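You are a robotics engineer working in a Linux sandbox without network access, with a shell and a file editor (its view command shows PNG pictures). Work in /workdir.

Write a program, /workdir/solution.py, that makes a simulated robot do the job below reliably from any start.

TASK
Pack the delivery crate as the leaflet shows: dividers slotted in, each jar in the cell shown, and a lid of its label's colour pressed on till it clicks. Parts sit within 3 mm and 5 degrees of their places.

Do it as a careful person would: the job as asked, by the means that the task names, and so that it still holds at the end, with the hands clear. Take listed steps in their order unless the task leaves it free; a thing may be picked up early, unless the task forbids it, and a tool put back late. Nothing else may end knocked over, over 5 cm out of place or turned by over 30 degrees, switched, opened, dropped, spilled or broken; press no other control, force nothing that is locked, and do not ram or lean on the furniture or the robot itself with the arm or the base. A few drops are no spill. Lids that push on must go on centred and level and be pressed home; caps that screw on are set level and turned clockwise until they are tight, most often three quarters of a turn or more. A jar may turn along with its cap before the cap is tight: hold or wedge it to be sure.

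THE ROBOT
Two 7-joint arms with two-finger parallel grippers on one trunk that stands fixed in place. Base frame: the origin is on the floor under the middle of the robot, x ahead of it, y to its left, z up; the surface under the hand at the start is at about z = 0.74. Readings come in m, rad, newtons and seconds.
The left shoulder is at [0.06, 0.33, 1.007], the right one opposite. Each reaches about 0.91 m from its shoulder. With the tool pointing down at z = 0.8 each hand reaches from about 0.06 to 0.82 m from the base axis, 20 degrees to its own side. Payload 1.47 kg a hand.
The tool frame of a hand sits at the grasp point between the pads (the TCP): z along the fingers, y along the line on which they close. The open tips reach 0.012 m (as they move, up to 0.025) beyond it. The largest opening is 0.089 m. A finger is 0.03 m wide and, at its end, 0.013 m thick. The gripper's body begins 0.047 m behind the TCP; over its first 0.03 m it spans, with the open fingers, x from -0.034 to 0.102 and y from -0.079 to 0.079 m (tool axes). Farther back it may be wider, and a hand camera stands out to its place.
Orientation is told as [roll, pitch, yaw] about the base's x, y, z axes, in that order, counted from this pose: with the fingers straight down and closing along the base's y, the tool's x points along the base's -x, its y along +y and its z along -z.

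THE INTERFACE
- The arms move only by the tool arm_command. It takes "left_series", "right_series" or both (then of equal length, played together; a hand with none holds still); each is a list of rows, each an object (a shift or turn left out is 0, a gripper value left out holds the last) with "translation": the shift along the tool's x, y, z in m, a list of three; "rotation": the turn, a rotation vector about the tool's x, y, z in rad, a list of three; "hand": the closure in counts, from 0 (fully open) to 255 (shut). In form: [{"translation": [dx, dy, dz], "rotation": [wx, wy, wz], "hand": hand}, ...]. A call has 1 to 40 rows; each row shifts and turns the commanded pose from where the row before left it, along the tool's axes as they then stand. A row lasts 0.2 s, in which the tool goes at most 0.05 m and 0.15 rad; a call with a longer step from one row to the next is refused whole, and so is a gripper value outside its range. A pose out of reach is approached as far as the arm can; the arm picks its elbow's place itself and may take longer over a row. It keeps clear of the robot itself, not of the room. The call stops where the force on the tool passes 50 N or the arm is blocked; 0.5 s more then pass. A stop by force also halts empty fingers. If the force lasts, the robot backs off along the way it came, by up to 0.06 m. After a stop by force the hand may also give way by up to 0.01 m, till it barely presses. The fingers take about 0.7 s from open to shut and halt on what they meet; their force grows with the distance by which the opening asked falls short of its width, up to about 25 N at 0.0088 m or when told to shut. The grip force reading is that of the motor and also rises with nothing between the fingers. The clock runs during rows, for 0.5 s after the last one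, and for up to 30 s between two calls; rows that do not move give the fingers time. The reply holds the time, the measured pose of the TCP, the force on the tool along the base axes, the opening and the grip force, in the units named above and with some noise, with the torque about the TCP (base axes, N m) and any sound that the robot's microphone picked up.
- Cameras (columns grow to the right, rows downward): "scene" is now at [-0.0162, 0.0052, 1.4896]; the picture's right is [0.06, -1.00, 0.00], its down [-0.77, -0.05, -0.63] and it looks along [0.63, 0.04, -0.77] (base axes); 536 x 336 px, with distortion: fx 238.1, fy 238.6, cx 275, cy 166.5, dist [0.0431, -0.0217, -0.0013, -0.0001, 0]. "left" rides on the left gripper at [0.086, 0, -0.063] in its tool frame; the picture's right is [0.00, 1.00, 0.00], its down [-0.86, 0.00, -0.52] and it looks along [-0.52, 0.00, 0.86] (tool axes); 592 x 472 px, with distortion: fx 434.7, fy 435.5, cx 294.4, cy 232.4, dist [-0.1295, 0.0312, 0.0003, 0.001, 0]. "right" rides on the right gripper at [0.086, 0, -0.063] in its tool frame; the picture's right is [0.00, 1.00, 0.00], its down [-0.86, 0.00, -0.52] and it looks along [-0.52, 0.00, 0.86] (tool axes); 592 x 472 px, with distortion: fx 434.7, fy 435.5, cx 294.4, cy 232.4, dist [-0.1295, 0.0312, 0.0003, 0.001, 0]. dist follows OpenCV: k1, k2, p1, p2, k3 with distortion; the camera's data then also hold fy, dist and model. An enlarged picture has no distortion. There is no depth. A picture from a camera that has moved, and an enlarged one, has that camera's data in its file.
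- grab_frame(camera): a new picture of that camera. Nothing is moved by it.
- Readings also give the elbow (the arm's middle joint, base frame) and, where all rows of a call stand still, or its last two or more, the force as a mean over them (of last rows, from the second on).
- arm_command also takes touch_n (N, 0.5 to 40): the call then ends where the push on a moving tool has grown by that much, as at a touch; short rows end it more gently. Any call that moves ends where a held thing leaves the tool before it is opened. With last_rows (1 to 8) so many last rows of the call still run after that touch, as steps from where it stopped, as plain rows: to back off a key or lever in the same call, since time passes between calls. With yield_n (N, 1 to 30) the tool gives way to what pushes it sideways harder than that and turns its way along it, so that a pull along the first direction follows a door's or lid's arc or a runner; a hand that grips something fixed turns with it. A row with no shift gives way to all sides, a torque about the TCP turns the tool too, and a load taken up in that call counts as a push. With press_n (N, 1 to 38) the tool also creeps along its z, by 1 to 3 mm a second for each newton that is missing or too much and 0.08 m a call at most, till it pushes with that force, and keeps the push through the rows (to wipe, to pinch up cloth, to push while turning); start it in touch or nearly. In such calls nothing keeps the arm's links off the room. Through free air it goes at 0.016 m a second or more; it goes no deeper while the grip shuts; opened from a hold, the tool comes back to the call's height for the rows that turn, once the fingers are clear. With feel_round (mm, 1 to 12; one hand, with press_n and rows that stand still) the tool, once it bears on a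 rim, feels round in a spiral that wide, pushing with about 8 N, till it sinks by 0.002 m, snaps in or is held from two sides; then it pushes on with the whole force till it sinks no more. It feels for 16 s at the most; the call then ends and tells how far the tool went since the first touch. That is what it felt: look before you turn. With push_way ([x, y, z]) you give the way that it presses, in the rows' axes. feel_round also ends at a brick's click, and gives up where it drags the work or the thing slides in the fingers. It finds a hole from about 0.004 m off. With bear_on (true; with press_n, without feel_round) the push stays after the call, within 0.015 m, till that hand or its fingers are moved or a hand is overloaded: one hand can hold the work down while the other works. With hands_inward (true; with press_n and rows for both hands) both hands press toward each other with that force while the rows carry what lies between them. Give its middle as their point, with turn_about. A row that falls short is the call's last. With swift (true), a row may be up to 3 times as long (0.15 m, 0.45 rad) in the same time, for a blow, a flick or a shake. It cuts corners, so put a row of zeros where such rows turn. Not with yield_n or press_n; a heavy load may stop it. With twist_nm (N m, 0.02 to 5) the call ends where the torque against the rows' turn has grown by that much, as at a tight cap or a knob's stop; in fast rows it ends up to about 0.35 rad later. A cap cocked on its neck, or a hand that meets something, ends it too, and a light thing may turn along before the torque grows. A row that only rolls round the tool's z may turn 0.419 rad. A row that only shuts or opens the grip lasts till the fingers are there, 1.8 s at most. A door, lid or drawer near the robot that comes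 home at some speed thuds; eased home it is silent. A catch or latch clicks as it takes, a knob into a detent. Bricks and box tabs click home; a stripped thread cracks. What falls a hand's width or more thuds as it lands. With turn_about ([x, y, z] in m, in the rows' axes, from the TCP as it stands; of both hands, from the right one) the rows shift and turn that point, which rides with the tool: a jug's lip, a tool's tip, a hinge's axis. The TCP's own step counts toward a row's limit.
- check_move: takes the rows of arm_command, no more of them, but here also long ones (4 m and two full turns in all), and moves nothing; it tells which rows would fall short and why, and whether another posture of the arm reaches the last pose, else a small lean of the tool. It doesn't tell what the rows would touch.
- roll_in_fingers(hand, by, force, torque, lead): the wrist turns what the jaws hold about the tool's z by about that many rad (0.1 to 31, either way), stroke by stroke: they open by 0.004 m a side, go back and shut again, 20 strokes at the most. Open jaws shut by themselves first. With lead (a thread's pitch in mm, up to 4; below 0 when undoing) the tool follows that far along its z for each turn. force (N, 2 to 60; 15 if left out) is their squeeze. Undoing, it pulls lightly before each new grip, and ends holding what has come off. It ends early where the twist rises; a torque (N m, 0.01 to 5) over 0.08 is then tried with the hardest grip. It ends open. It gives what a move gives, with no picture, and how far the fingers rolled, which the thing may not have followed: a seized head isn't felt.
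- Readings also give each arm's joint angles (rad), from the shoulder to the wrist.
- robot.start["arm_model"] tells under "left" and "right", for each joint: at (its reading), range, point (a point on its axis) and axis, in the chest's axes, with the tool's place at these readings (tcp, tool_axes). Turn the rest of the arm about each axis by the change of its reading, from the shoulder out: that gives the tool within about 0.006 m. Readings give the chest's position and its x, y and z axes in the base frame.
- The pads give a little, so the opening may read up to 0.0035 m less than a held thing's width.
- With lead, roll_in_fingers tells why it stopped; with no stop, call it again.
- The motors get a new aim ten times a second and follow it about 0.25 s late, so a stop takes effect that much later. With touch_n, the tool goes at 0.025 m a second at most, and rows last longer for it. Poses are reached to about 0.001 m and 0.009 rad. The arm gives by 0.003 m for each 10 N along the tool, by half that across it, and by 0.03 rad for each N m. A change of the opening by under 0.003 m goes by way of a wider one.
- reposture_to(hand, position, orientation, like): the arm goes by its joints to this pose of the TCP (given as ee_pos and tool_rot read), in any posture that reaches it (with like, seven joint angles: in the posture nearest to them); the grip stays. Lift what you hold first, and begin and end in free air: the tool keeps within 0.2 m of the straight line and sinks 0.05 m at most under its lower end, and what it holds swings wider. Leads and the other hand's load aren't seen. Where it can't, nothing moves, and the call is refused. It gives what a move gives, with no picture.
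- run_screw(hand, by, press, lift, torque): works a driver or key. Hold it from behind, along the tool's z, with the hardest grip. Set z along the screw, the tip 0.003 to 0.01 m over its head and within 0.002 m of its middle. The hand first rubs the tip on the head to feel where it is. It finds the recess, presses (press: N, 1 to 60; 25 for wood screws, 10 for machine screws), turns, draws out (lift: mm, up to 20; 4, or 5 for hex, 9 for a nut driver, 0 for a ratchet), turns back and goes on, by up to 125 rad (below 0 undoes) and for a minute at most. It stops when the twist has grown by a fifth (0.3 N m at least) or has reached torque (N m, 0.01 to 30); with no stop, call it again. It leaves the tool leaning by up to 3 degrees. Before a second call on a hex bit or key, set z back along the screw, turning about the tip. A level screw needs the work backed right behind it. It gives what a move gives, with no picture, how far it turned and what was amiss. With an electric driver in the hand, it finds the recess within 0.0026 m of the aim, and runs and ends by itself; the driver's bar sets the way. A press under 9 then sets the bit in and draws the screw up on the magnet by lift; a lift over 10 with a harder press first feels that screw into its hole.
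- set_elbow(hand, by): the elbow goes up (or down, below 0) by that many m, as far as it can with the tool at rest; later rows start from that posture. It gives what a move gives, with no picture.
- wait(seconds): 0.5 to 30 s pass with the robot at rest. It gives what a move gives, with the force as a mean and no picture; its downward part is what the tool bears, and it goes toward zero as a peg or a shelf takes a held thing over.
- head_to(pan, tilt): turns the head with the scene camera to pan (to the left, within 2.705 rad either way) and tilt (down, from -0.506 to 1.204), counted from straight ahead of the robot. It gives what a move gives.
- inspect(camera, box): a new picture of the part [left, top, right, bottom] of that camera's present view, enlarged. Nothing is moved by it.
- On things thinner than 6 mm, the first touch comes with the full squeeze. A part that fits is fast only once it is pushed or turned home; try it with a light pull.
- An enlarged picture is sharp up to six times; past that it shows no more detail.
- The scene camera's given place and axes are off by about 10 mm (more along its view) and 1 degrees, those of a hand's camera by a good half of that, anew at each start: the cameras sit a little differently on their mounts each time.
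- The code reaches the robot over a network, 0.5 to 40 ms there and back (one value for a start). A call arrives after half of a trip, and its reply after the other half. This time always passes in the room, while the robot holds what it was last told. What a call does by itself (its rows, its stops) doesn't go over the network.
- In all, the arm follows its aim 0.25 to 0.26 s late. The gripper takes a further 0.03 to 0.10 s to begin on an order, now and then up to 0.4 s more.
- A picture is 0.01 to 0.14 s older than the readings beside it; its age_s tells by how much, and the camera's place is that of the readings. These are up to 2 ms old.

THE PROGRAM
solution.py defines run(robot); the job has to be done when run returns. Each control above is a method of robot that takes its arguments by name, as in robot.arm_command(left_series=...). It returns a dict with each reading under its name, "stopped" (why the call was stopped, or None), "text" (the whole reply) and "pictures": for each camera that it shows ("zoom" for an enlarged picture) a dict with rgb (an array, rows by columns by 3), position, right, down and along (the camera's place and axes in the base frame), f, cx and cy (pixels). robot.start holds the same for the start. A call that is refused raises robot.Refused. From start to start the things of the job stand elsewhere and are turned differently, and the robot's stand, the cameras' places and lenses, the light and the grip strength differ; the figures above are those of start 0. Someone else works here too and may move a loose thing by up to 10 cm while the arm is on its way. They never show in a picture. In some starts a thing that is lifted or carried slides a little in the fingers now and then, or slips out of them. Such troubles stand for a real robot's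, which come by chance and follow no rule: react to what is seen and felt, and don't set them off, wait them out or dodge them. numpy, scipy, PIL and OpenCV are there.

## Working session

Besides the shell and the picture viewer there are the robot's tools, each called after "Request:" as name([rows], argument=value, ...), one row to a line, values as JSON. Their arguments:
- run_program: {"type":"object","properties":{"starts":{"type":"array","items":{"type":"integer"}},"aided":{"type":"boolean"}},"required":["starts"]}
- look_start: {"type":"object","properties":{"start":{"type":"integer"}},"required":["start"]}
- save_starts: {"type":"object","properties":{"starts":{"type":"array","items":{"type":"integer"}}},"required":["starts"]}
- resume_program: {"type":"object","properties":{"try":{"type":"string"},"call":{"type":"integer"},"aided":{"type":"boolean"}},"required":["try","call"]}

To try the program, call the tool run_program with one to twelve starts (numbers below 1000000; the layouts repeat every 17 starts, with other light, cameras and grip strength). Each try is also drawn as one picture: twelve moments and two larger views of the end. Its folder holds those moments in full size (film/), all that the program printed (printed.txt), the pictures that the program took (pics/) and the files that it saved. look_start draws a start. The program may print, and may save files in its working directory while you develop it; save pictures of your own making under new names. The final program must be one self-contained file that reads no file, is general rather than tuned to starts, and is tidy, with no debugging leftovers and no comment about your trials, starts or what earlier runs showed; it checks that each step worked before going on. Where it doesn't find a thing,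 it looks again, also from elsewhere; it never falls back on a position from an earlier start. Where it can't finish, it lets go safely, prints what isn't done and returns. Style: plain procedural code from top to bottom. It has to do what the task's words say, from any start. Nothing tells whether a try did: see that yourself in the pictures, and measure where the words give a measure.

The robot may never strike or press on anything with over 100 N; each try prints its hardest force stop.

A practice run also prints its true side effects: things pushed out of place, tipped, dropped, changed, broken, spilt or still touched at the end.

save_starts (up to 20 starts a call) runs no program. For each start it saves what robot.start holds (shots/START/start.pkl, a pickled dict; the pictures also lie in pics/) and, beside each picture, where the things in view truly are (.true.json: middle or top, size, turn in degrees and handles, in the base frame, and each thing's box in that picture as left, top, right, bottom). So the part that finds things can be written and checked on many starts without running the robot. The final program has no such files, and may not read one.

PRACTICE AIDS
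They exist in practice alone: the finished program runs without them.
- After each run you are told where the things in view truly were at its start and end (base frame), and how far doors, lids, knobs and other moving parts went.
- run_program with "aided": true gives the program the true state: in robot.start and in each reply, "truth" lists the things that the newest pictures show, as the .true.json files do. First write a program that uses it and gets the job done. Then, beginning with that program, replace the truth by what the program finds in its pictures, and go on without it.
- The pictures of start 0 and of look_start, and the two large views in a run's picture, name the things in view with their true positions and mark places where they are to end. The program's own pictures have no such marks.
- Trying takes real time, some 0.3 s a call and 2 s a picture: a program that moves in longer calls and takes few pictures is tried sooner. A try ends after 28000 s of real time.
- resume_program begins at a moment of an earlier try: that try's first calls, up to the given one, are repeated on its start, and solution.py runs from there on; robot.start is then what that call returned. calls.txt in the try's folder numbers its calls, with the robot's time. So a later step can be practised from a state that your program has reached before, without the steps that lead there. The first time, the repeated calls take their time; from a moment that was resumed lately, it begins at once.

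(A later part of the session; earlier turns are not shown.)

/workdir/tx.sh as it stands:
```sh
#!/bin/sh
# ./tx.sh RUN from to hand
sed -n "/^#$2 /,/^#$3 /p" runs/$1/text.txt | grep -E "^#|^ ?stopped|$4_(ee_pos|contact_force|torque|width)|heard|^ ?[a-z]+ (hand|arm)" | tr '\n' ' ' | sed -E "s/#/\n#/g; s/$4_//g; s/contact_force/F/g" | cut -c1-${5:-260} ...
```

Request:
run_program(starts=[0,4,8,11,13,16], aided=true)

```text
start 0: the program ran to its end; ended at 679 s after 321 calls; force stops 0; side effects: none; picture: runs/036_start0/film.png
truly, at the start (base frame, m): delivery crate middle [0.499, -0.06, 0.759], turned -90.0 degrees; long divider middle [0.646, -0.05, 0.767], turned -90.0 degrees; short divider middle [0.682, -0.05, 0.767], turned -90.0 degrees; short divider middle [0.718, -0.05, 0.767], turned -90.0 degrees; short divider middle [0.754, -0.05, 0.767], turned -90.0 degrees; yellow label jar middle [0.735, 0.366, 0.783], turned 79.0 degrees; red label jar middle [0.486, 0.28, 0.783], turned 96.0 degrees; green label jar middle [0.714, 0.077, 0.779], turned -83.0 degrees; blue label jar middle [0.674, 0.47, 0.779], turned -47.0 degrees; green label jar middle [0.61, 0.278, 0.783], turned 160.0 degrees; yellow label jar middle [0.7, 0.265, 0.783], turned -65.0 degrees; blue label jar middle [0.71, 0.186, 0.783], turned -95.0 degrees; red label jar middle [0.455, 0.449, 0.779], turned 95.0 degrees; yellow jar lid middle [0.471, -0.337, 0.751], turned -179.0 degrees; red jar lid middle [0.702, -0.188, 0.747], turned 75.0 degrees; green jar lid middle [0.626, -0.301, 0.751], turned -6.0 degrees
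truly, at the end (base frame, m): delivery crate middle [0.499, -0.06, 0.759], turned -90.0 degrees; long divider middle [0.499, -0.059, 0.769], turned -90.0 degrees; short divider middle [0.499, 0.01, 0.769], turned 0.0 degrees; short divider middle [0.499, -0.059, 0.769], turned -180.0 degrees; short divider middle [0.498, -0.129, 0.769], turned -180.0 degrees; yellow label jar middle [0.735, 0.366, 0.783], turned 79.0 degrees; red label jar middle [0.486, 0.28, 0.783], turned 96.0 degrees; green label jar middle [0.714, 0.077, 0.779], turned -83.0 degrees; blue label jar middle [0.674, 0.47, 0.779], turned -47.0 degrees; green label jar middle [0.61, 0.278, 0.783], turned 160.0 degrees; yellow label jar middle [0.7, 0.265, 0.783], turned -65.0 degrees; blue label jar middle [0.71, 0.186, 0.783], turned -95.0 degrees; red label jar middle [0.455, 0.449, 0.779], turned 95.0 degrees; yellow jar lid middle [0.471, -0.337, 0.751], turned -179.0 degrees; red jar lid middle [0.702, -0.188, 0.747], turned 75.0 degrees; green jar lid middle [0.626, -0.301, 0.751], turned -6.0 degrees
The crate is packed.

start 4: the program ran to its end; ended at 483 s after 229 calls; force stops 0; side effects: none; picture: runs/036_start4/film.png
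truly, at the start (base frame, m): delivery crate middle [0.52, -0.05, 0.759], turned -90.0 degrees; long divider middle [0.637, -0.04, 0.767], turned -89.0 degrees; short divider middle [0.673, -0.039, 0.767], turned -89.0 degrees; short divider middle [0.709, -0.038, 0.767], turned -89.0 degrees; short divider middle [0.745, -0.038, 0.767], turned -89.0 degrees; yellow label jar middle [0.715, 0.476, 0.779], turned 48.0 degrees; red label jar middle [0.493, 0.366, 0.783], turned 89.0 degrees; green label jar middle [0.716, 0.261, 0.783], turned -93.0 degrees; blue label jar middle [0.526, 0.16, 0.783], turned 148.0 degrees; green label jar middle [0.587, 0.31, 0.783], turned -162.0 degrees; yellow label jar middle [0.814, 0.094, 0.779], turned 74.0 degrees; blue label jar middle [0.611, 0.159, 0.783], turned -56.0 degrees; red label jar middle [0.5, 0.265, 0.783], turned -90.0 degrees; yellow jar lid middle [0.504, -0.352, 0.751], turned 143.0 degrees; red jar lid middle [0.761, -0.183, 0.747], turned 109.0 degrees; green jar lid middle [0.665, -0.274, 0.751], turned 40.0 degrees
truly, at the end (base frame, m): delivery crate middle [0.52, -0.05, 0.759], turned -90.0 degrees; long divider middle [0.52, -0.05, 0.769], turned -90.0 degrees; short divider middle [0.52, 0.02, 0.769], turned 0.0 degrees; short divider middle [0.52, -0.051, 0.769], turned 180.0 degrees; short divider middle [0.521, -0.121, 0.769], turned 180.0 degrees; yellow label jar middle [0.715, 0.476, 0.779], turned 48.0 degrees; red label jar middle [0.493, 0.366, 0.783], turned 89.0 degrees; green label jar middle [0.716, 0.261, 0.783], turned -93.0 degrees; blue label jar middle [0.526, 0.16, 0.783], turned 148.0 degrees; green label jar middle [0.587, 0.31, 0.783], turned -162.0 degrees; yellow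 label jar middle [0.814, 0.094, 0.779], turned 74.0 degrees; blue label jar middle [0.611, 0.159, 0.783], turned -56.0 degrees; red label jar middle [0.5, 0.265, 0.783], turned -90.0 degrees; yellow jar lid middle [0.504, -0.352, 0.751], turned 143.0 degrees; red jar lid middle [0.761, -0.183, 0.747], turned 109.0 degrees; green jar lid middle [0.665, -0.274, 0.751], turned 40.0 degrees
The crate is packed.

start 8: the program ran to its end; ended at 500 s after 241 calls; force stops 0; side effects: none; picture: runs/036_start8/film.png
truly, at the start (base frame, m): delivery crate middle [0.47, 0.0, 0.759], turned -90.0 degrees; long divider middle [0.593, 0.008, 0.767], turned -87.0 degrees; short divider middle [0.629, 0.01, 0.767], turned -87.0 degrees; short divider middle [0.665, 0.012, 0.767], turned -87.0 degrees; short divider middle [0.701, 0.014, 0.767], turned -87.0 degrees; yellow label jar middle [0.756, 0.161, 0.779], turned 174.0 degrees; red label jar middle [0.598, 0.541, 0.779], turned 146.0 degrees; green label jar middle [0.528, 0.31, 0.783], turned -77.0 degrees; blue label jar middle [0.66, 0.147, 0.779], turned -84.0 degrees; green label jar middle [0.452, 0.227, 0.783], turned -24.0 degrees; yellow label jar middle [0.682, 0.309, 0.783], turned 39.0 degrees; blue label jar middle [0.55, 0.231, 0.783], turned -115.0 degrees; red label jar middle [0.423, 0.343, 0.783], turned 72.0 degrees; yellow jar lid middle [0.606, -0.512, 0.747], turned -161.0 degrees; red jar lid middle [0.626, -0.222, 0.751], turned -10.0 degrees; green jar lid middle [0.555, -0.222, 0.751], turned -93.0 degrees
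truly, at the end (base frame, m): delivery crate middle [0.47, 0.0, 0.759], turned -90.0 degrees; long divider middle [0.471, 0.0, 0.769], turned -90.0 degrees; short divider middle [0.47, 0.071, 0.769], turned 0.0 degrees; short divider middle [0.47, 0.0, 0.769], turned 0.0 degrees; short divider middle [0.47, -0.069, 0.769], turned 0.0 degrees; yellow label jar middle [0.756, 0.161, 0.779], turned 174.0 degrees; red label jar middle [0.598, 0.541, 0.779], turned 146.0 degrees; green label jar middle [0.528, 0.31, 0.783], turned -77.0 degrees; blue label jar middle [0.66, 0.147, 0.779], turned -84.0 degrees; green label jar middle [0.452, 0.227, 0.783], turned -24.0 degrees; yellow label jar middle [0.682, 0.309, 0.783], turned 39.0 degrees; blue label jar middle [0.55, 0.231, 0.783], turned -115.0 degrees; red label jar middle [0.423, 0.343, 0.783], turned 72.0 degrees; yellow jar lid middle [0.606, -0.512, 0.747], turned -161.0 degrees; red jar lid middle [0.626, -0.222, 0.751], turned -10.0 degrees; green jar lid middle [0.555, -0.222, 0.751], turned -93.0 degrees
The crate is packed.

start 11: the program ran to its end; ended at 520 s after 238 calls; force stops 0; side effects: none; picture: runs/036_start11/film.png
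truly, at the start (base frame, m): delivery crate middle [0.484, 0.035, 0.759], turned -91.0 degrees; long divider middle [0.596, 0.05, 0.767], turned -90.0 degrees; short divider middle [0.632, 0.05, 0.767], turned -90.0 degrees; short divider middle [0.668, 0.05, 0.767], turned -90.0 degrees; short divider middle [0.704, 0.05, 0.767], turned -90.0 degrees; yellow label jar middle [0.633, 0.564, 0.779], turned -29.0 degrees; red label jar middle [0.442, 0.432, 0.783], turned -124.0 degrees; green label jar middle [0.54, 0.444, 0.783], turned -170.0 degrees; blue label jar middle [0.431, 0.276, 0.783], turned -61.0 degrees; green label jar middle [0.655, 0.35, 0.783], turned 119.0 degrees; yellow label jar middle [0.448, 0.579, 0.779], turned -68.0 degrees; blue label jar middle [0.548, 0.353, 0.783], turned -147.0 degrees; red label jar middle [0.64, 0.437, 0.783], turned -79.0 degrees; yellow jar lid middle [0.442, -0.255, 0.751], turned -17.0 degrees; red jar lid middle [0.628, -0.481, 0.747], turned -110.0 degrees; green jar lid middle [0.643, -0.181, 0.751], turned -44.0 degrees
truly, at the end (base frame, m): delivery crate middle [0.484, 0.035, 0.759], turned -91.0 degrees; long divider middle [0.485, 0.034, 0.769], turned -91.0 degrees; short divider middle [0.486, 0.104, 0.769], turned -1.0 degrees; short divider middle [0.484, 0.034, 0.769], turned -1.0 degrees; short divider middle [0.484, -0.036, 0.769], turned -1.0 degrees; yellow label jar middle [0.633, 0.564, 0.779], turned -29.0 degrees; red label jar middle [0.442, 0.432, 0.783], turned -124.0 degrees; green label jar middle [0.54, 0.444, 0.783], turned -170.0 degrees; blue label jar middle [0.431, 0.276, 0.783], turned -61.0 degrees; green label jar middle [0.655, 0.35, 0.783], turned 119.0 degrees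; yellow label jar middle [0.448, 0.579, 0.779], turned -68.0 degrees; blue label jar middle [0.548, 0.353, 0.783], turned -147.0 degrees; red label jar middle [0.64, 0.437, 0.783], turned -79.0 degrees; yellow jar lid middle [0.442, -0.255, 0.751], turned -17.0 degrees; red jar lid middle [0.628, -0.481, 0.747], turned -110.0 degrees; green jar lid middle [0.643, -0.181, 0.751], turned -44.0 degrees
The crate is packed.

start 13: the program ran to its end; ended at 1948 s after 698 calls; force stops 0; side effects: none; picture: runs/036_start13/film.png
truly, at the start (base frame, m): delivery crate middle [0.448, -0.062, 0.759], turned -88.0 degrees; long divider middle [0.6, -0.044, 0.767], turned -99.0 degrees; short divider middle [0.635, -0.05, 0.767], turned -99.0 degrees; short divider middle [0.671, -0.056, 0.767], turned -99.0 degrees; short divider middle [0.706, -0.062, 0.767], turned -99.0 degrees; yellow label jar middle [0.672, 0.356, 0.783], turned -130.0 degrees; red label jar middle [0.449, 0.348, 0.783], turned -38.0 degrees; green label jar middle [0.632, 0.157, 0.783], turned 178.0 degrees; blue label jar middle [0.488, 0.183, 0.783], turned 141.0 degrees; green label jar middle [0.564, 0.29, 0.783], turned 137.0 degrees; yellow label jar middle [0.676, 0.252, 0.783], turned -67.0 degrees; blue label jar middle [0.627, 0.473, 0.779], turned -16.0 degrees; red label jar middle [0.477, 0.259, 0.783], turned -92.0 degrees; yellow jar lid middle [0.536, -0.374, 0.751], turned 9.0 degrees; red jar lid middle [0.77, -0.198, 0.747], turned -91.0 degrees; green jar lid middle [0.635, -0.261, 0.751], turned 82.0 degrees
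truly, at the end (base frame, m): delivery crate middle [0.448, -0.062, 0.759], turned -88.0 degrees; long divider middle [0.448, -0.062, 0.769], turned -88.0 degrees; short divider middle [0.484, -0.066, 0.751], turned -83.0 degrees; short divider middle [0.446, 0.008, 0.769], turned -178.0 degrees; short divider middle [0.447, -0.062, 0.774], turned -178.0 degrees; yellow label jar middle [0.672, 0.356, 0.783], turned -130.0 degrees; red label jar middle [0.449, 0.348, 0.783], turned -38.0 degrees; green label jar middle [0.632, 0.157, 0.783], turned 178.0 degrees; blue label jar middle [0.488, 0.183, 0.783], turned 141.0 degrees; green label jar middle [0.564, 0.29, 0.783], turned 137.0 degrees; yellow label jar middle [0.676, 0.252, 0.783], turned -67.0 degrees; blue label jar middle [0.627, 0.473, 0.779], turned -16.0 degrees; red label jar middle [0.477, 0.259, 0.783], turned -92.0 degrees; yellow jar lid middle [0.536, -0.374, 0.751], turned 9.0 degrees; red jar lid middle [0.77, -0.198, 0.747], turned -91.0 degrees; green jar lid middle [0.635, -0.261, 0.751], turned 82.0 degrees
Stopped because there is no way to grip the short divider. Not done: short divider 2, short divider 3, the last check.

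start 16: the program ran to its end; ended at 398 s after 187 calls; force stops 0; side effects: none; picture: runs/036_start16/film.png
truly, at the start (base frame, m): delivery crate middle [0.453, -0.001, 0.759], turned -87.0 degrees; long divider middle [0.596, 0.0, 0.767], turned -90.0 degrees; short divider middle [0.632, 0.0, 0.767], turned -90.0 degrees; short divider middle [0.668, 0.0, 0.767], turned -90.0 degrees; short divider middle [0.704, 0.0, 0.767], turned -90.0 degrees; yellow label jar middle [0.638, 0.349, 0.783], turned 73.0 degrees; red label jar middle [0.412, 0.334, 0.783], turned -83.0 degrees; green label jar middle [0.646, 0.265, 0.783], turned -62.0 degrees; blue label jar middle [0.446, 0.255, 0.783], turned -112.0 degrees; green label jar middle [0.493, 0.362, 0.783], turned 172.0 degrees; yellow label jar middle [0.673, 0.15, 0.779], turned 140.0 degrees; blue label jar middle [0.559, 0.276, 0.783], turned -15.0 degrees; red label jar middle [0.609, 0.425, 0.783], turned -84.0 degrees; yellow jar lid middle [0.545, -0.311, 0.751], turned -93.0 degrees; red jar lid middle [0.755, -0.221, 0.747], turned -96.0 degrees; green jar lid middle [0.55, -0.231, 0.751], turned -90.0 degrees
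truly, at the end (base frame, m): delivery crate middle [0.453, -0.002, 0.759], turned -87.0 degrees; long divider middle [0.454, -0.002, 0.769], turned -87.0 degrees; short divider middle [0.45, 0.067, 0.769], turned 3.0 degrees; short divider middle [0.453, -0.002, 0.769], turned -178.0 degrees; short divider middle [0.456, -0.072, 0.769], turned -177.0 degrees; yellow label jar middle [0.638, 0.349, 0.783], turned 73.0 degrees; red label jar middle [0.412, 0.334, 0.783], turned -83.0 degrees; green label jar middle [0.646, 0.265, 0.783], turned -62.0 degrees; blue label jar middle [0.446, 0.255, 0.783], turned -112.0 degrees; green label jar middle [0.493, 0.362, 0.783], turned 172.0 degrees; yellow label jar middle [0.673, 0.15, 0.779], turned 140.0 degrees; blue label jar middle [0.559, 0.276, 0.783], turned -15.0 degrees; red label jar middle [0.609, 0.425, 0.783], turned -84.0 degrees; yellow jar lid middle [0.545, -0.311, 0.751], turned -93.0 degrees; red jar lid middle [0.755, -0.221, 0.747], turned -96.0 degrees; green jar lid middle [0.55, -0.231, 0.751], turned -90.0 degrees
The crate is packed.
```

```bash
cd /workdir && for f in runs/036_*/log.txt; do echo == $f; grep -E "INJECT|TROUBLE|pressed down|PLACED|SLIP| try " $f | cut -c1-75 | sed -E 's/ +/ /g; s/ try .*/ try/' | cut -d' ' -f3- | tr '\n' ';'; echo; done
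```

```text
== runs/036_start0/log.txt
#58 INJECT [ 1.28 -8.53 -3.02];#66 try;#89 try;#101 PLACED long divider None [-0.96 -0.14 0.51 0.15 0.07] 1.1 0.;#112 INJECT [ 2.41 -7.55 -7.47];#117 try;#134 SLIP short divider [ 526.32 -41.05 856.71 3.69 4.8 -10;#134 TROUBLE it slipped out of the fingers stopped in row 4 (right h;#192 try;#205 PLACED short divider None [ 0.67 0.22 0.02 -0.06 -0.05] 0.7 0;#221 INJECT [ 1.71 -2.62 -7.69];#229 try;#250 try;#263 PLACED short divider None [ 0.27 0.43 0.08 0.01 -0.05] 0.5 0;#278 INJECT [-2.35 -7.91 6.85];#286 try;#307 try;#320 PLACED short divider None [-0.79 0.6 0.11 0.04 -0.1 ] 1.0 0;
== runs/036_start11/log.txt
#62 INJECT [-1.27 -0.99 3.3 ];#67 try;#79 PLACED long divider None [ 1.28 -0.2 0.39 0.07 0.03] 1.3 0.2;#90 INJECT [-1.57 -8.8 5.14];#96 TROUBLE the short divider cannot be made out in the fingers stop;#102 TROUBLE the short divider cannot be made out in the fingers sto;#117 try;#130 PLACED short divider None [ 0.9 -0.55 0.02 0.02 -0.01] 1.1 0;#141 INJECT [ 1.41 -7.52 -6.8 ];#149 try;#171 try;#184 PLACED short divider None [ 0.01 -0.15 0.01 0.08 -0.03] 0.2 0;#195 INJECT [ 1.58 -6.07 -6.84];#200 try;#224 try;#237 PLACED short divider None [ 0.45 -0.74 0.04 0.02 -0.02] 0.9 0;
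== runs/036_start13/log.txt
#63 INJECT [ 0.67 -5.77 -3.79];#71 try;#84 PLACED long divider None [ 1.09 -0.06 0.46 0.1 0.1 ] 1.2 0.1;#95 INJECT [ 2.38 -6.98 -7.96];#100 try;#114 SLIP short divider [477.95 -62.79 809.69 0.05 -0.1 -88.23] ;#114 TROUBLE it slipped out of the fingers stopped in row 10 (right ;#225 TROUBLE there is no way to grip the short divider None ;#330 TROUBLE there is no way to grip the short divider None ;#373 try;PLACED short divider None [ 0.5 -0.22 0.16 0.01 0.07] 0.6 0;TROUBLE there is no way to grip the short divider None ;TROUBLE there is no way to grip the short divider None ;INJECT [ 1.8 -1.07 -6.56];try;PLACED short divider None [ -1.37 0.2 8.87 -10.24 0. ] ;pressed down 795.2097106721419 stop=stopped in row 40 (right ;PLACED short divider None [-0.18 -0.09 4.13 -4.02 0.07] 4.1 2;pressed down 795.3319735338621 stop=stopped in row 37 (right ;PLACED short divider None [ 0.36 -0.21 3.69 -4.51 0.08] 3.7 2;TROUBLE the short divider does not sit in its place None ;PLACED short divider None [ 0.78 -0.43 3.8 -4.56 0.1 ] 3.9 2;pressed down 795.2056933946278 stop=stopped in row 37 (right ;PLACED short divider None [ 0.27 -0.78 3.23 -3.9 0.09] 3.3 2;pressed down 795.3851049624903 stop=stopped in row 36 (right ;PLACED short divider None [ 0.16 -0.76 3.25 -3.92 0.09] 3.3 2;TROUBLE the short divider does not sit in its place None ;TROUBLE there is no way to grip the short divider None ;TROUBLE there is no way to grip the short divider None ;TROUBLE there is no way to grip the short divider None ;TROUBLE there is no way to grip the short divider None ;TROUBLE there is no way to grip the short divider None ;
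== runs/036_start16/log.txt
#57 INJECT [-1.35 2.51 3.3 ];#62 try;#74 PLACED long divider None [ 1.25 -0.42 0.21 0.12 -0.06] 1.3 0.1;#85 INJECT [ 1.96 -5.02 -5.76];#90 try;#104 PLACED short divider None [-1.45 -0.35 0.05 -0.07 -0.04] 1.5 0;#116 INJECT [-1.89 -8.89 7.4 ];#121 try;#143 try;#156 PLACED short divider None [-0.37 -0.15 0.03 -0.02 -0.07] 0.4 0;#167 INJECT [ 3.1 -0.31 -7.01];#172 try;#186 PLACED short divider None [0.06 0.37 0.01 0.08 0.13] 0.4 0.1;
== runs/036_start4/log.txt
#63 INJECT [ 0.89 0.77 -4.05];#71 try;#83 PLACED long divider None [ 1.27 -0.17 0.34 0.02 0.09] 1.3 0.3;#97 INJECT [ 1.88 -7.38 -5.15];#104 try;#118 PLACED short divider None [-0.31 -0.28 0.02 0.17 0.03] 0.4 0;#132 INJECT [ 2.31 -6.43 -6.84];#138 try;#159 try;#172 PLACED short divider None [ 0.52 -0.54 0.07 0.01 -0.02] 0.8 0;#183 INJECT [-3.33 2.08 7.98];#193 try;#215 try;#228 PLACED short divider None [ 0.59 -0.58 0.07 0. -0.06] 0.8 0;
== runs/036_start8/log.txt
#73 INJECT [ 0.78 -1.75 -2.84];#78 try;#90 PLACED long divider None [-0.75 -0.32 0.21 0.08 -0.06] 0.8 0.1;#105 INJECT [ 1.68 -7.95 -5.26];#111 try;#133 try;#146 PLACED short divider None [ 0.31 0.26 0.04 0.04 -0.02] 0.4 0;#157 INJECT [-1.23 0.58 5.44];#163 try;#182 try;#195 PLACED short divider None [ 0.35 -0.44 0.01 -0.01 -0.04] 0.6 0;#206 INJECT [ 2.18 2.87 -6.33];#215 try;#229 PLACED short divider None [ 1.31 0.46 9.08 -0.02 -5.79] 9.2 5;#233 pressed down 788.3323587500997 stop=None F=[-0.4, -0.3, 5.7] ;#238 PLACED short divider None [ 0.25 0.23 -0.07 0.04 -0.04] 0.3 0;
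```

```bash
cd /workdir; ls; wc -l src/*; cat build.sh; ./tx.sh 036_start13 100 118 right 2>&1 | cut -c1-220 | head -60
```

```text
__pycache__
build.sh
chk.py
dev.py
ds.py
ds2.py
ds3.py
e1.py
e2.py
e3.py
e4.py
e5.py
e6.py
ed.py
ev.py
ev2.py
kin.py
lg.sh
lib0.py
lo.py
main.py
main_div1.py
main_drop.py
main_lid.py
main_old2.py
main_stuck.py
main_x.py
mk.sh
mont.py
off.py
pics
runs
sh2.py
shots
show.py
solution.py
src
start0
t1.py
t10.py
t11.py
t12.py
t13.py
t14.py
t15.py
t16.py
t17.py
t18.py
t19.py
t2.py
t20.py
t21.py
t22.py
t23.py
t24.py
t25.py
t26.py
t27.py
t28.py
t29.py
t3.py
t30.py
t31.py
t32.py
t33.py
t34.py
t35.py
t36.py
t37.py
t38.py
t39.py
t4.py
t40.py
t41.py
t42.py
t43.py
t44.py
t45.py
t46.py
t47.py
t48.py
t49.py
t5.py
t50.py
t51.py
t52.py
t53.py
t54.py
t55.py
t56.py
t57.py
t58.py
t59.py
t6.py
t60.py
t61.py
t62.py
t63.py
t64.py
t65.py
t66.py
t67.py
t68.py
t69.py
t7.py
t70.py
t71.py
t72.py
t73.py
t74.py
t75.py
t76.py
t77.py
t78.py
t8.py
t80.py
t81.py
t82.py
t83.py
t9.py
tmp
tx.sh
   152 src/10_base.py
   136 src/20_pictures.py
   149 src/30_fit.py
   140 src/35_shapes.py
   226 src/40_find.py
   323 src/45_plan.py
   182 src/50_motion.py
   185 src/60_track.py
   121 src/62_stray.py
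   155 src/65_survey.py
   259 src/70_take.py
   142 src/75_put.py
   151 src/80_run.py
  2321 total
#!/bin/sh
# ./build.sh [extra main]  = dev build;  ./build.sh final = without the dev lines
cd /workdir
if [ "$1" = final ]; then cat src/*.py | grep -v '#dev$' > solution.py; else cat src/*.py dev.py $1 > solution.py; fi
python3 -m py_compile solution.py

#100 reposture_to {'hand': 'right', 'position': [0.4087276605697644, 0.006429790651434292, 0.8284889656572253], 'orientation': [-0.0003436331852466612, 0.1385604974507919, -3.10771594904433], 'like': [0.028, 0.267, 0.78,
#101 arm_command {'series': 7, 'touch_n': 2}  ee_pos: [0.4092, 0.0063, 0.8222] F: [0.0, -0.3, -0.2] torque: [-0.01, 0.03, -0.02] width: 0.0058 
#102 arm_command {'series': 4}  ee_pos: [0.4092, 0.0063, 0.8223] F: [-0.3, 0.0, -0.6] torque: [-0.02, -0.01, 0.01] width: 0.0058 
#103 arm_command {'series': 13, 'touch_n': 2.5}  ee_pos: [0.4083, 0.0065, 0.8071] F: [-0.7, -0.5, 0.6] torque: [0.01, -0.01, 0.0] width: 0.0058 
#104 arm_command {'series': 4}  ee_pos: [0.4084, 0.0065, 0.8072] F: [-0.7, 0.4, -1.2] torque: [-0.02, 0.04, 0.02] width: 0.0058 
#105 arm_command {'series': 8, 'touch_n': 2.5}  ee_pos: [0.4086, 0.0065, 0.8061] F: [-1.2, -0.3, -0.2] torque: [0.02, 0.0, 0.01] width: 0.0058 stopped in row 4 (right hand): the force on the tool changed by as much as wa
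#106 arm_command {'series': 7, 'touch_n': 2.5}  ee_pos: [0.4084, 0.0063, 0.8056] F: [-0.5, -0.4, -0.1] torque: [-0.01, -0.02, 0.02] width: 0.0058 stopped in row 3 (right hand): the force on the tool changed by as much as
#107 arm_command {'series': 4}  ee_pos: [0.4083, 0.0064, 0.8056] F: [-0.5, -0.8, -0.5] torque: [0.01, -0.01, 0.01] width: 0.0058 
#108 arm_command {'series': 9}  ee_pos: [0.4084, 0.0071, 0.8154] F: [-0.2, -1.3, -1.0] torque: [0.05, 0.01, -0.03] width: 0.0058 
#109 arm_command {'series': 9}  ee_pos: [0.4085, 0.0065, 0.8262] F: [0.3, -0.5, -0.4] torque: [-0.01, 0.04, -0.02] width: 0.0058 
#110 arm_command {'series': 9}  ee_pos: [0.4084, 0.006, 0.8362] F: [-0.4, -0.9, -0.6] torque: [0.03, -0.01, -0.03] width: 0.0058 
#111 arm_command {'series': 9}  ee_pos: [0.4085, 0.0057, 0.8459] F: [-0.3, -0.6, 0.0] torque: [-0.03, -0.01, 0.01] width: 0.0058 
#112 arm_command {'series': 8}  ee_pos: [0.4082, 0.0066, 0.8841] F: [0.1, -1.0, 0.4] torque: [0.0, 0.01, 0.02] width: 0.0058 
#113 arm_command {'series': 15}  ee_pos: [0.4777, -0.0978, 0.8863] F: [0.0, 0.0, -0.4] torque: [0.0, -0.01, 0.03] width: 0.0058 
#114 arm_command {'series': 10, 'touch_n': 2}  ee_pos: [0.479, -0.0984, 0.8458] F: [-0.9, 0.7, 0.1] torque: [0.0, 0.01, 0.02] width: 0.0 stopped in row 10 (right hand): the held thing left the tool; the commanded pose is
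#115 arm_command {'series': 3}  ee_pos: [0.479, -0.0984, 0.8458] F: [-0.3, -0.4, 0.6] torque: [0.0, 0.01, -0.02] width: 0.0119 
#116 arm_command {'series': 7}  ee_pos: [0.4798, -0.0984, 0.875] F: [0.9, 0.1, -0.2] torque: [0.02, 0.0, 0.03] width: 0.0119 
#117 arm_command {'series': 16}  ee_pos: [0.3002, -0.5206, 1.0505] F: [0.6, 0.0, 0.5] torque: [0.02, 0.01, -0.01] width: 0.0119 
#118 inspect {'camera': 'scene', 'box': [201, 115, 350, 217]}  
```

```bash
cd /workdir; cat src/75_put.py
```

```text
# ---------------------------------------------------------------- putting parts in their places

def slot_in(robot, place, again):
    """Lowers the held divider into its slots; where it catches, it is measured again and tried a little aside."""
    hand, thing, crate = known["held"]["hand"], known["held"]["thing"], known["crate"]
    along = 0.0
    for attempt, aside in enumerate((0, 0, 0.0005, -0.0005, 0.001, -0.001)):
        if attempt or again:
            # Over the crate's far half the scene camera sees it side-on, each time before another background.
            show = shifted(crate["pose"], (0.03, 0, 0.06 + 0.01 * (attempt % 3)))
            lower(robot, hand, tool_for(show @ carry(robot, show))[2, 3], 2, 0.005)
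            known['tag'] = 'faceon'  #dev
            refit_held([crate_zoom(robot)])
            lift(robot, hand, 0.05)
        turn = carry(robot, crate["pose"] @ place)
        entry = (CRATE_H - CRATE_FLOOR if thing["kind"] == "long divider" else HIGH) + 0.0025
        if feel_to(robot, hand, tool_for(crate["pose"] @ place @ turn)[:3, 3] + UP * (entry + 0.008), 2, 0.005):
            log('  early touch', six(held_pose()))  #dev
            lift(robot, hand, 0.05)
            continue
        known['tag'] = 'over'  #dev
        refit_crate([look(robot, hand), crate_zoom(robot)])
        # A short divider has to meet the long one's notch as well as its own slots.
        towards = sum(((inverse(crate["pose"]) @ other["pose"])[:3, 3] * (0.4, 0.4, 0)
                       for other in things_of("long divider") if other is not thing), np.zeros(3))
        tool = tool_for(crate["pose"] @ shifted(place, towards.clip(-0.0004, 0.0004)) @ turn @ frame((along, aside, 0)))
        settle(robot, hand, shifted(tool, UP * entry))
        log('  try', along, aside, diff(tool_of(hand), tool))  #dev
        for height, force in ((0.038, 2), (0.024, 2.5), (0.016, 2.5)):
            caught = all(lower(robot, hand, tool[2, 3] + height, force, 0.0012) for _ in range(2))
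            play(robot, hand, rest(4))
            twist = known["reading"][hand + "_torque"] @ held_pose()[:3, 1]
            log('   at', height, diff(tool_of(hand), tool)[:3], caught, '%.2f' % twist, st(hand)[10:45])  #dev
            if caught or abs(twist) > 0.12:
                along += 0.0005 * np.sign(twist) * (abs(twist) > 0.12)
                break
        else:
            # From here on the slots guide it; one that has slid or swung in the fingers meets the floor early.
            for _ in range(2):
                if tool_of(hand)[2, 3] > tool[2, 3] + 0.002:
                    lower(robot, hand, tool[2, 3] - 0.012, 6, 0.001)
                    log('   floor', diff(tool_of(hand), tool)[:3], st(hand))  #dev
        if tool_of(hand)[2, 3] < tool[2, 3] + 0.012 or not draw_out(robot):
            return let_go(robot, place)
        lift(robot, hand, tool[2, 3] + 0.1 - tool_of(hand)[2, 3])
    raise Trouble("the divider did not go into its slots")


def stand_in(robot, place):
    """Stands the held jar in the middle of its cell."""
    hand, crate = known["held"]["hand"], known["crate"]
    turn = carry(robot, crate["pose"] @ place)
    known['tag'] = 'over'  #dev
    views = [crate_zoom(robot), look(robot, hand)]
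    refit_held(views)
    refit_crate(views)
    tool = tool_for(crate["pose"] @ place @ turn)
    settle(robot, hand, shifted(tool, UP * 0.09), 0.001, 2)
    set_down(robot, tool, 0.005)
    let_go(robot, place)


def press_on(robot, place, again):
    """Sets the held lid level on the middle of its jar and presses it home."""
    hand, jar, seat = known["held"]["hand"], jar_under(place), frame(UP * LID_SEAT)
    if again:
        measure(robot, OTHER[hand], jar)
    turn = carry(robot, jar["pose"] @ seat)
    known['tag'] = 'over'  #dev
    views = [look(robot, hand), crate_zoom(robot)]
    refit_held(views[:1])
    refit_crate(views)
    tool = tool_for(jar["pose"] @ seat @ turn)
    settle(robot, hand, shifted(tool, UP * 0.03), 0.001, 1)
    if lower(robot, hand, tool[2, 3] + 0.017, 2, 0.003):
        raise Trouble("something is in the lid's way")
    known["heard"] = ""
    for aside in 0.001 * np.array([(0, 0), (0, 0), (1, 0), (-1, 0), (0, 1), (0, -1)])[:6 if again else 2]:
        settle(robot, hand, shifted(tool, (*aside, 0.016)))
        lower(robot, hand, tool[2, 3] - 0.012, 2, 0.001)
        log('  press', aside, diff(tool_of(hand), tool), st(hand)[-30:])  #dev
        if tool_of(hand)[2, 3] < tool[2, 3] + 0.006:
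            break
        lift(robot, hand, 0.005)
    else:
        raise Trouble("the lid catches on the jar's rim")
    for force in (12, 24):
        lower(robot, hand, tool[2, 3] - 0.012, 4 if "snap" in known["heard"] else force, 0.001)
        log('  press', force, diff(tool_of(hand), tool)[:3], st(hand)[-30:])  #dev
        if "snap" in known["heard"]:
            return let_go(robot, place)
    raise Trouble("the lid did not click")


def jar_under(place):
    return next(jar for jar in packed("jar") if apart(jar["place"], place) < 0.01)


def measure(robot, hand, thing):
    """Measures a packed part and the crate with an empty hand's camera and the scene camera."""
    known['tag'] = 'after'  #dev
    views = [examine(robot, hand, thing, tip_and_yaw(hand, tool_of(hand))[1]), crate_zoom(robot)]
    refit_crate(views)
    refit_thing(views, thing)


def press_down(robot, hand, thing):
    """Presses with shut fingers on the higher end of a divider that is wedged in its slots."""
    ends = apply(thing["pose"], [(s * (KINDS[thing["kind"]]["size"][0] / 2 - 0.025), 0, HIGH) for s in (-1, 1)])
    above = ends[ends[:, 2].argmax()] + UP * (finger_reach(0) + 0.015)
    tool = best_tool(hand, [(0, tool_at(above, yaw * DEG)) for yaw in range(0, 360, 15)], thing, 0, rise=0.05)[1]
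    if tool is None:
        raise Trouble("the divider cannot be pressed down")
    travel(robot, hand, shifted(tool, UP * 0.05))
    set_opening(robot, hand, 0)
    lower(robot, hand, TABLE + CRATE_FLOOR + HIGH + finger_reach(0) - 0.005, 10, 0.002)
    log('  pressed down', (tool_of(hand)[2, 3] - finger_reach(0)) * 1e3, st(hand))  #dev
    lift(robot, hand, 0.06)


def confirm(robot, hand, thing):
    """Measures a packed part in its place; a divider that stands high is pressed down, a jar near its limits is eased over."""
    for last in (False, False, True):
        measure(robot, hand, thing)
        far, angle = misplacement(thing)
        log('PLACED', thing["kind"], thing.get("colour"), six(inverse(known["crate"]["pose"] @ thing["place"]) @ thing["pose"])[:5], '%.1f %.1f' % (far * 1e3, angle / DEG))  #dev
        if far < (0.003 if last or thing["kind"] in DIVIDERS else 0.0016) and angle < 3 * DEG:
            return
        if thing["kind"] in DIVIDERS and not last:
            press_down(robot, hand, thing)
            continue
        goal = known["crate"]["pose"] @ thing["place"]
        _, hand, tool = choose_grasp(thing, goal)
        if last or hand is None:
            break
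        grip(robot, hand, thing, tool)
        lift(robot, hand, 0.005)
        set_down(robot, tool_for(flat(*goal[:3, 3], yaw_of(held_pose()))), 0.003)
        let_go(robot, thing["place"])
    raise Trouble(f"the {thing['kind']} does not sit in its place")
```

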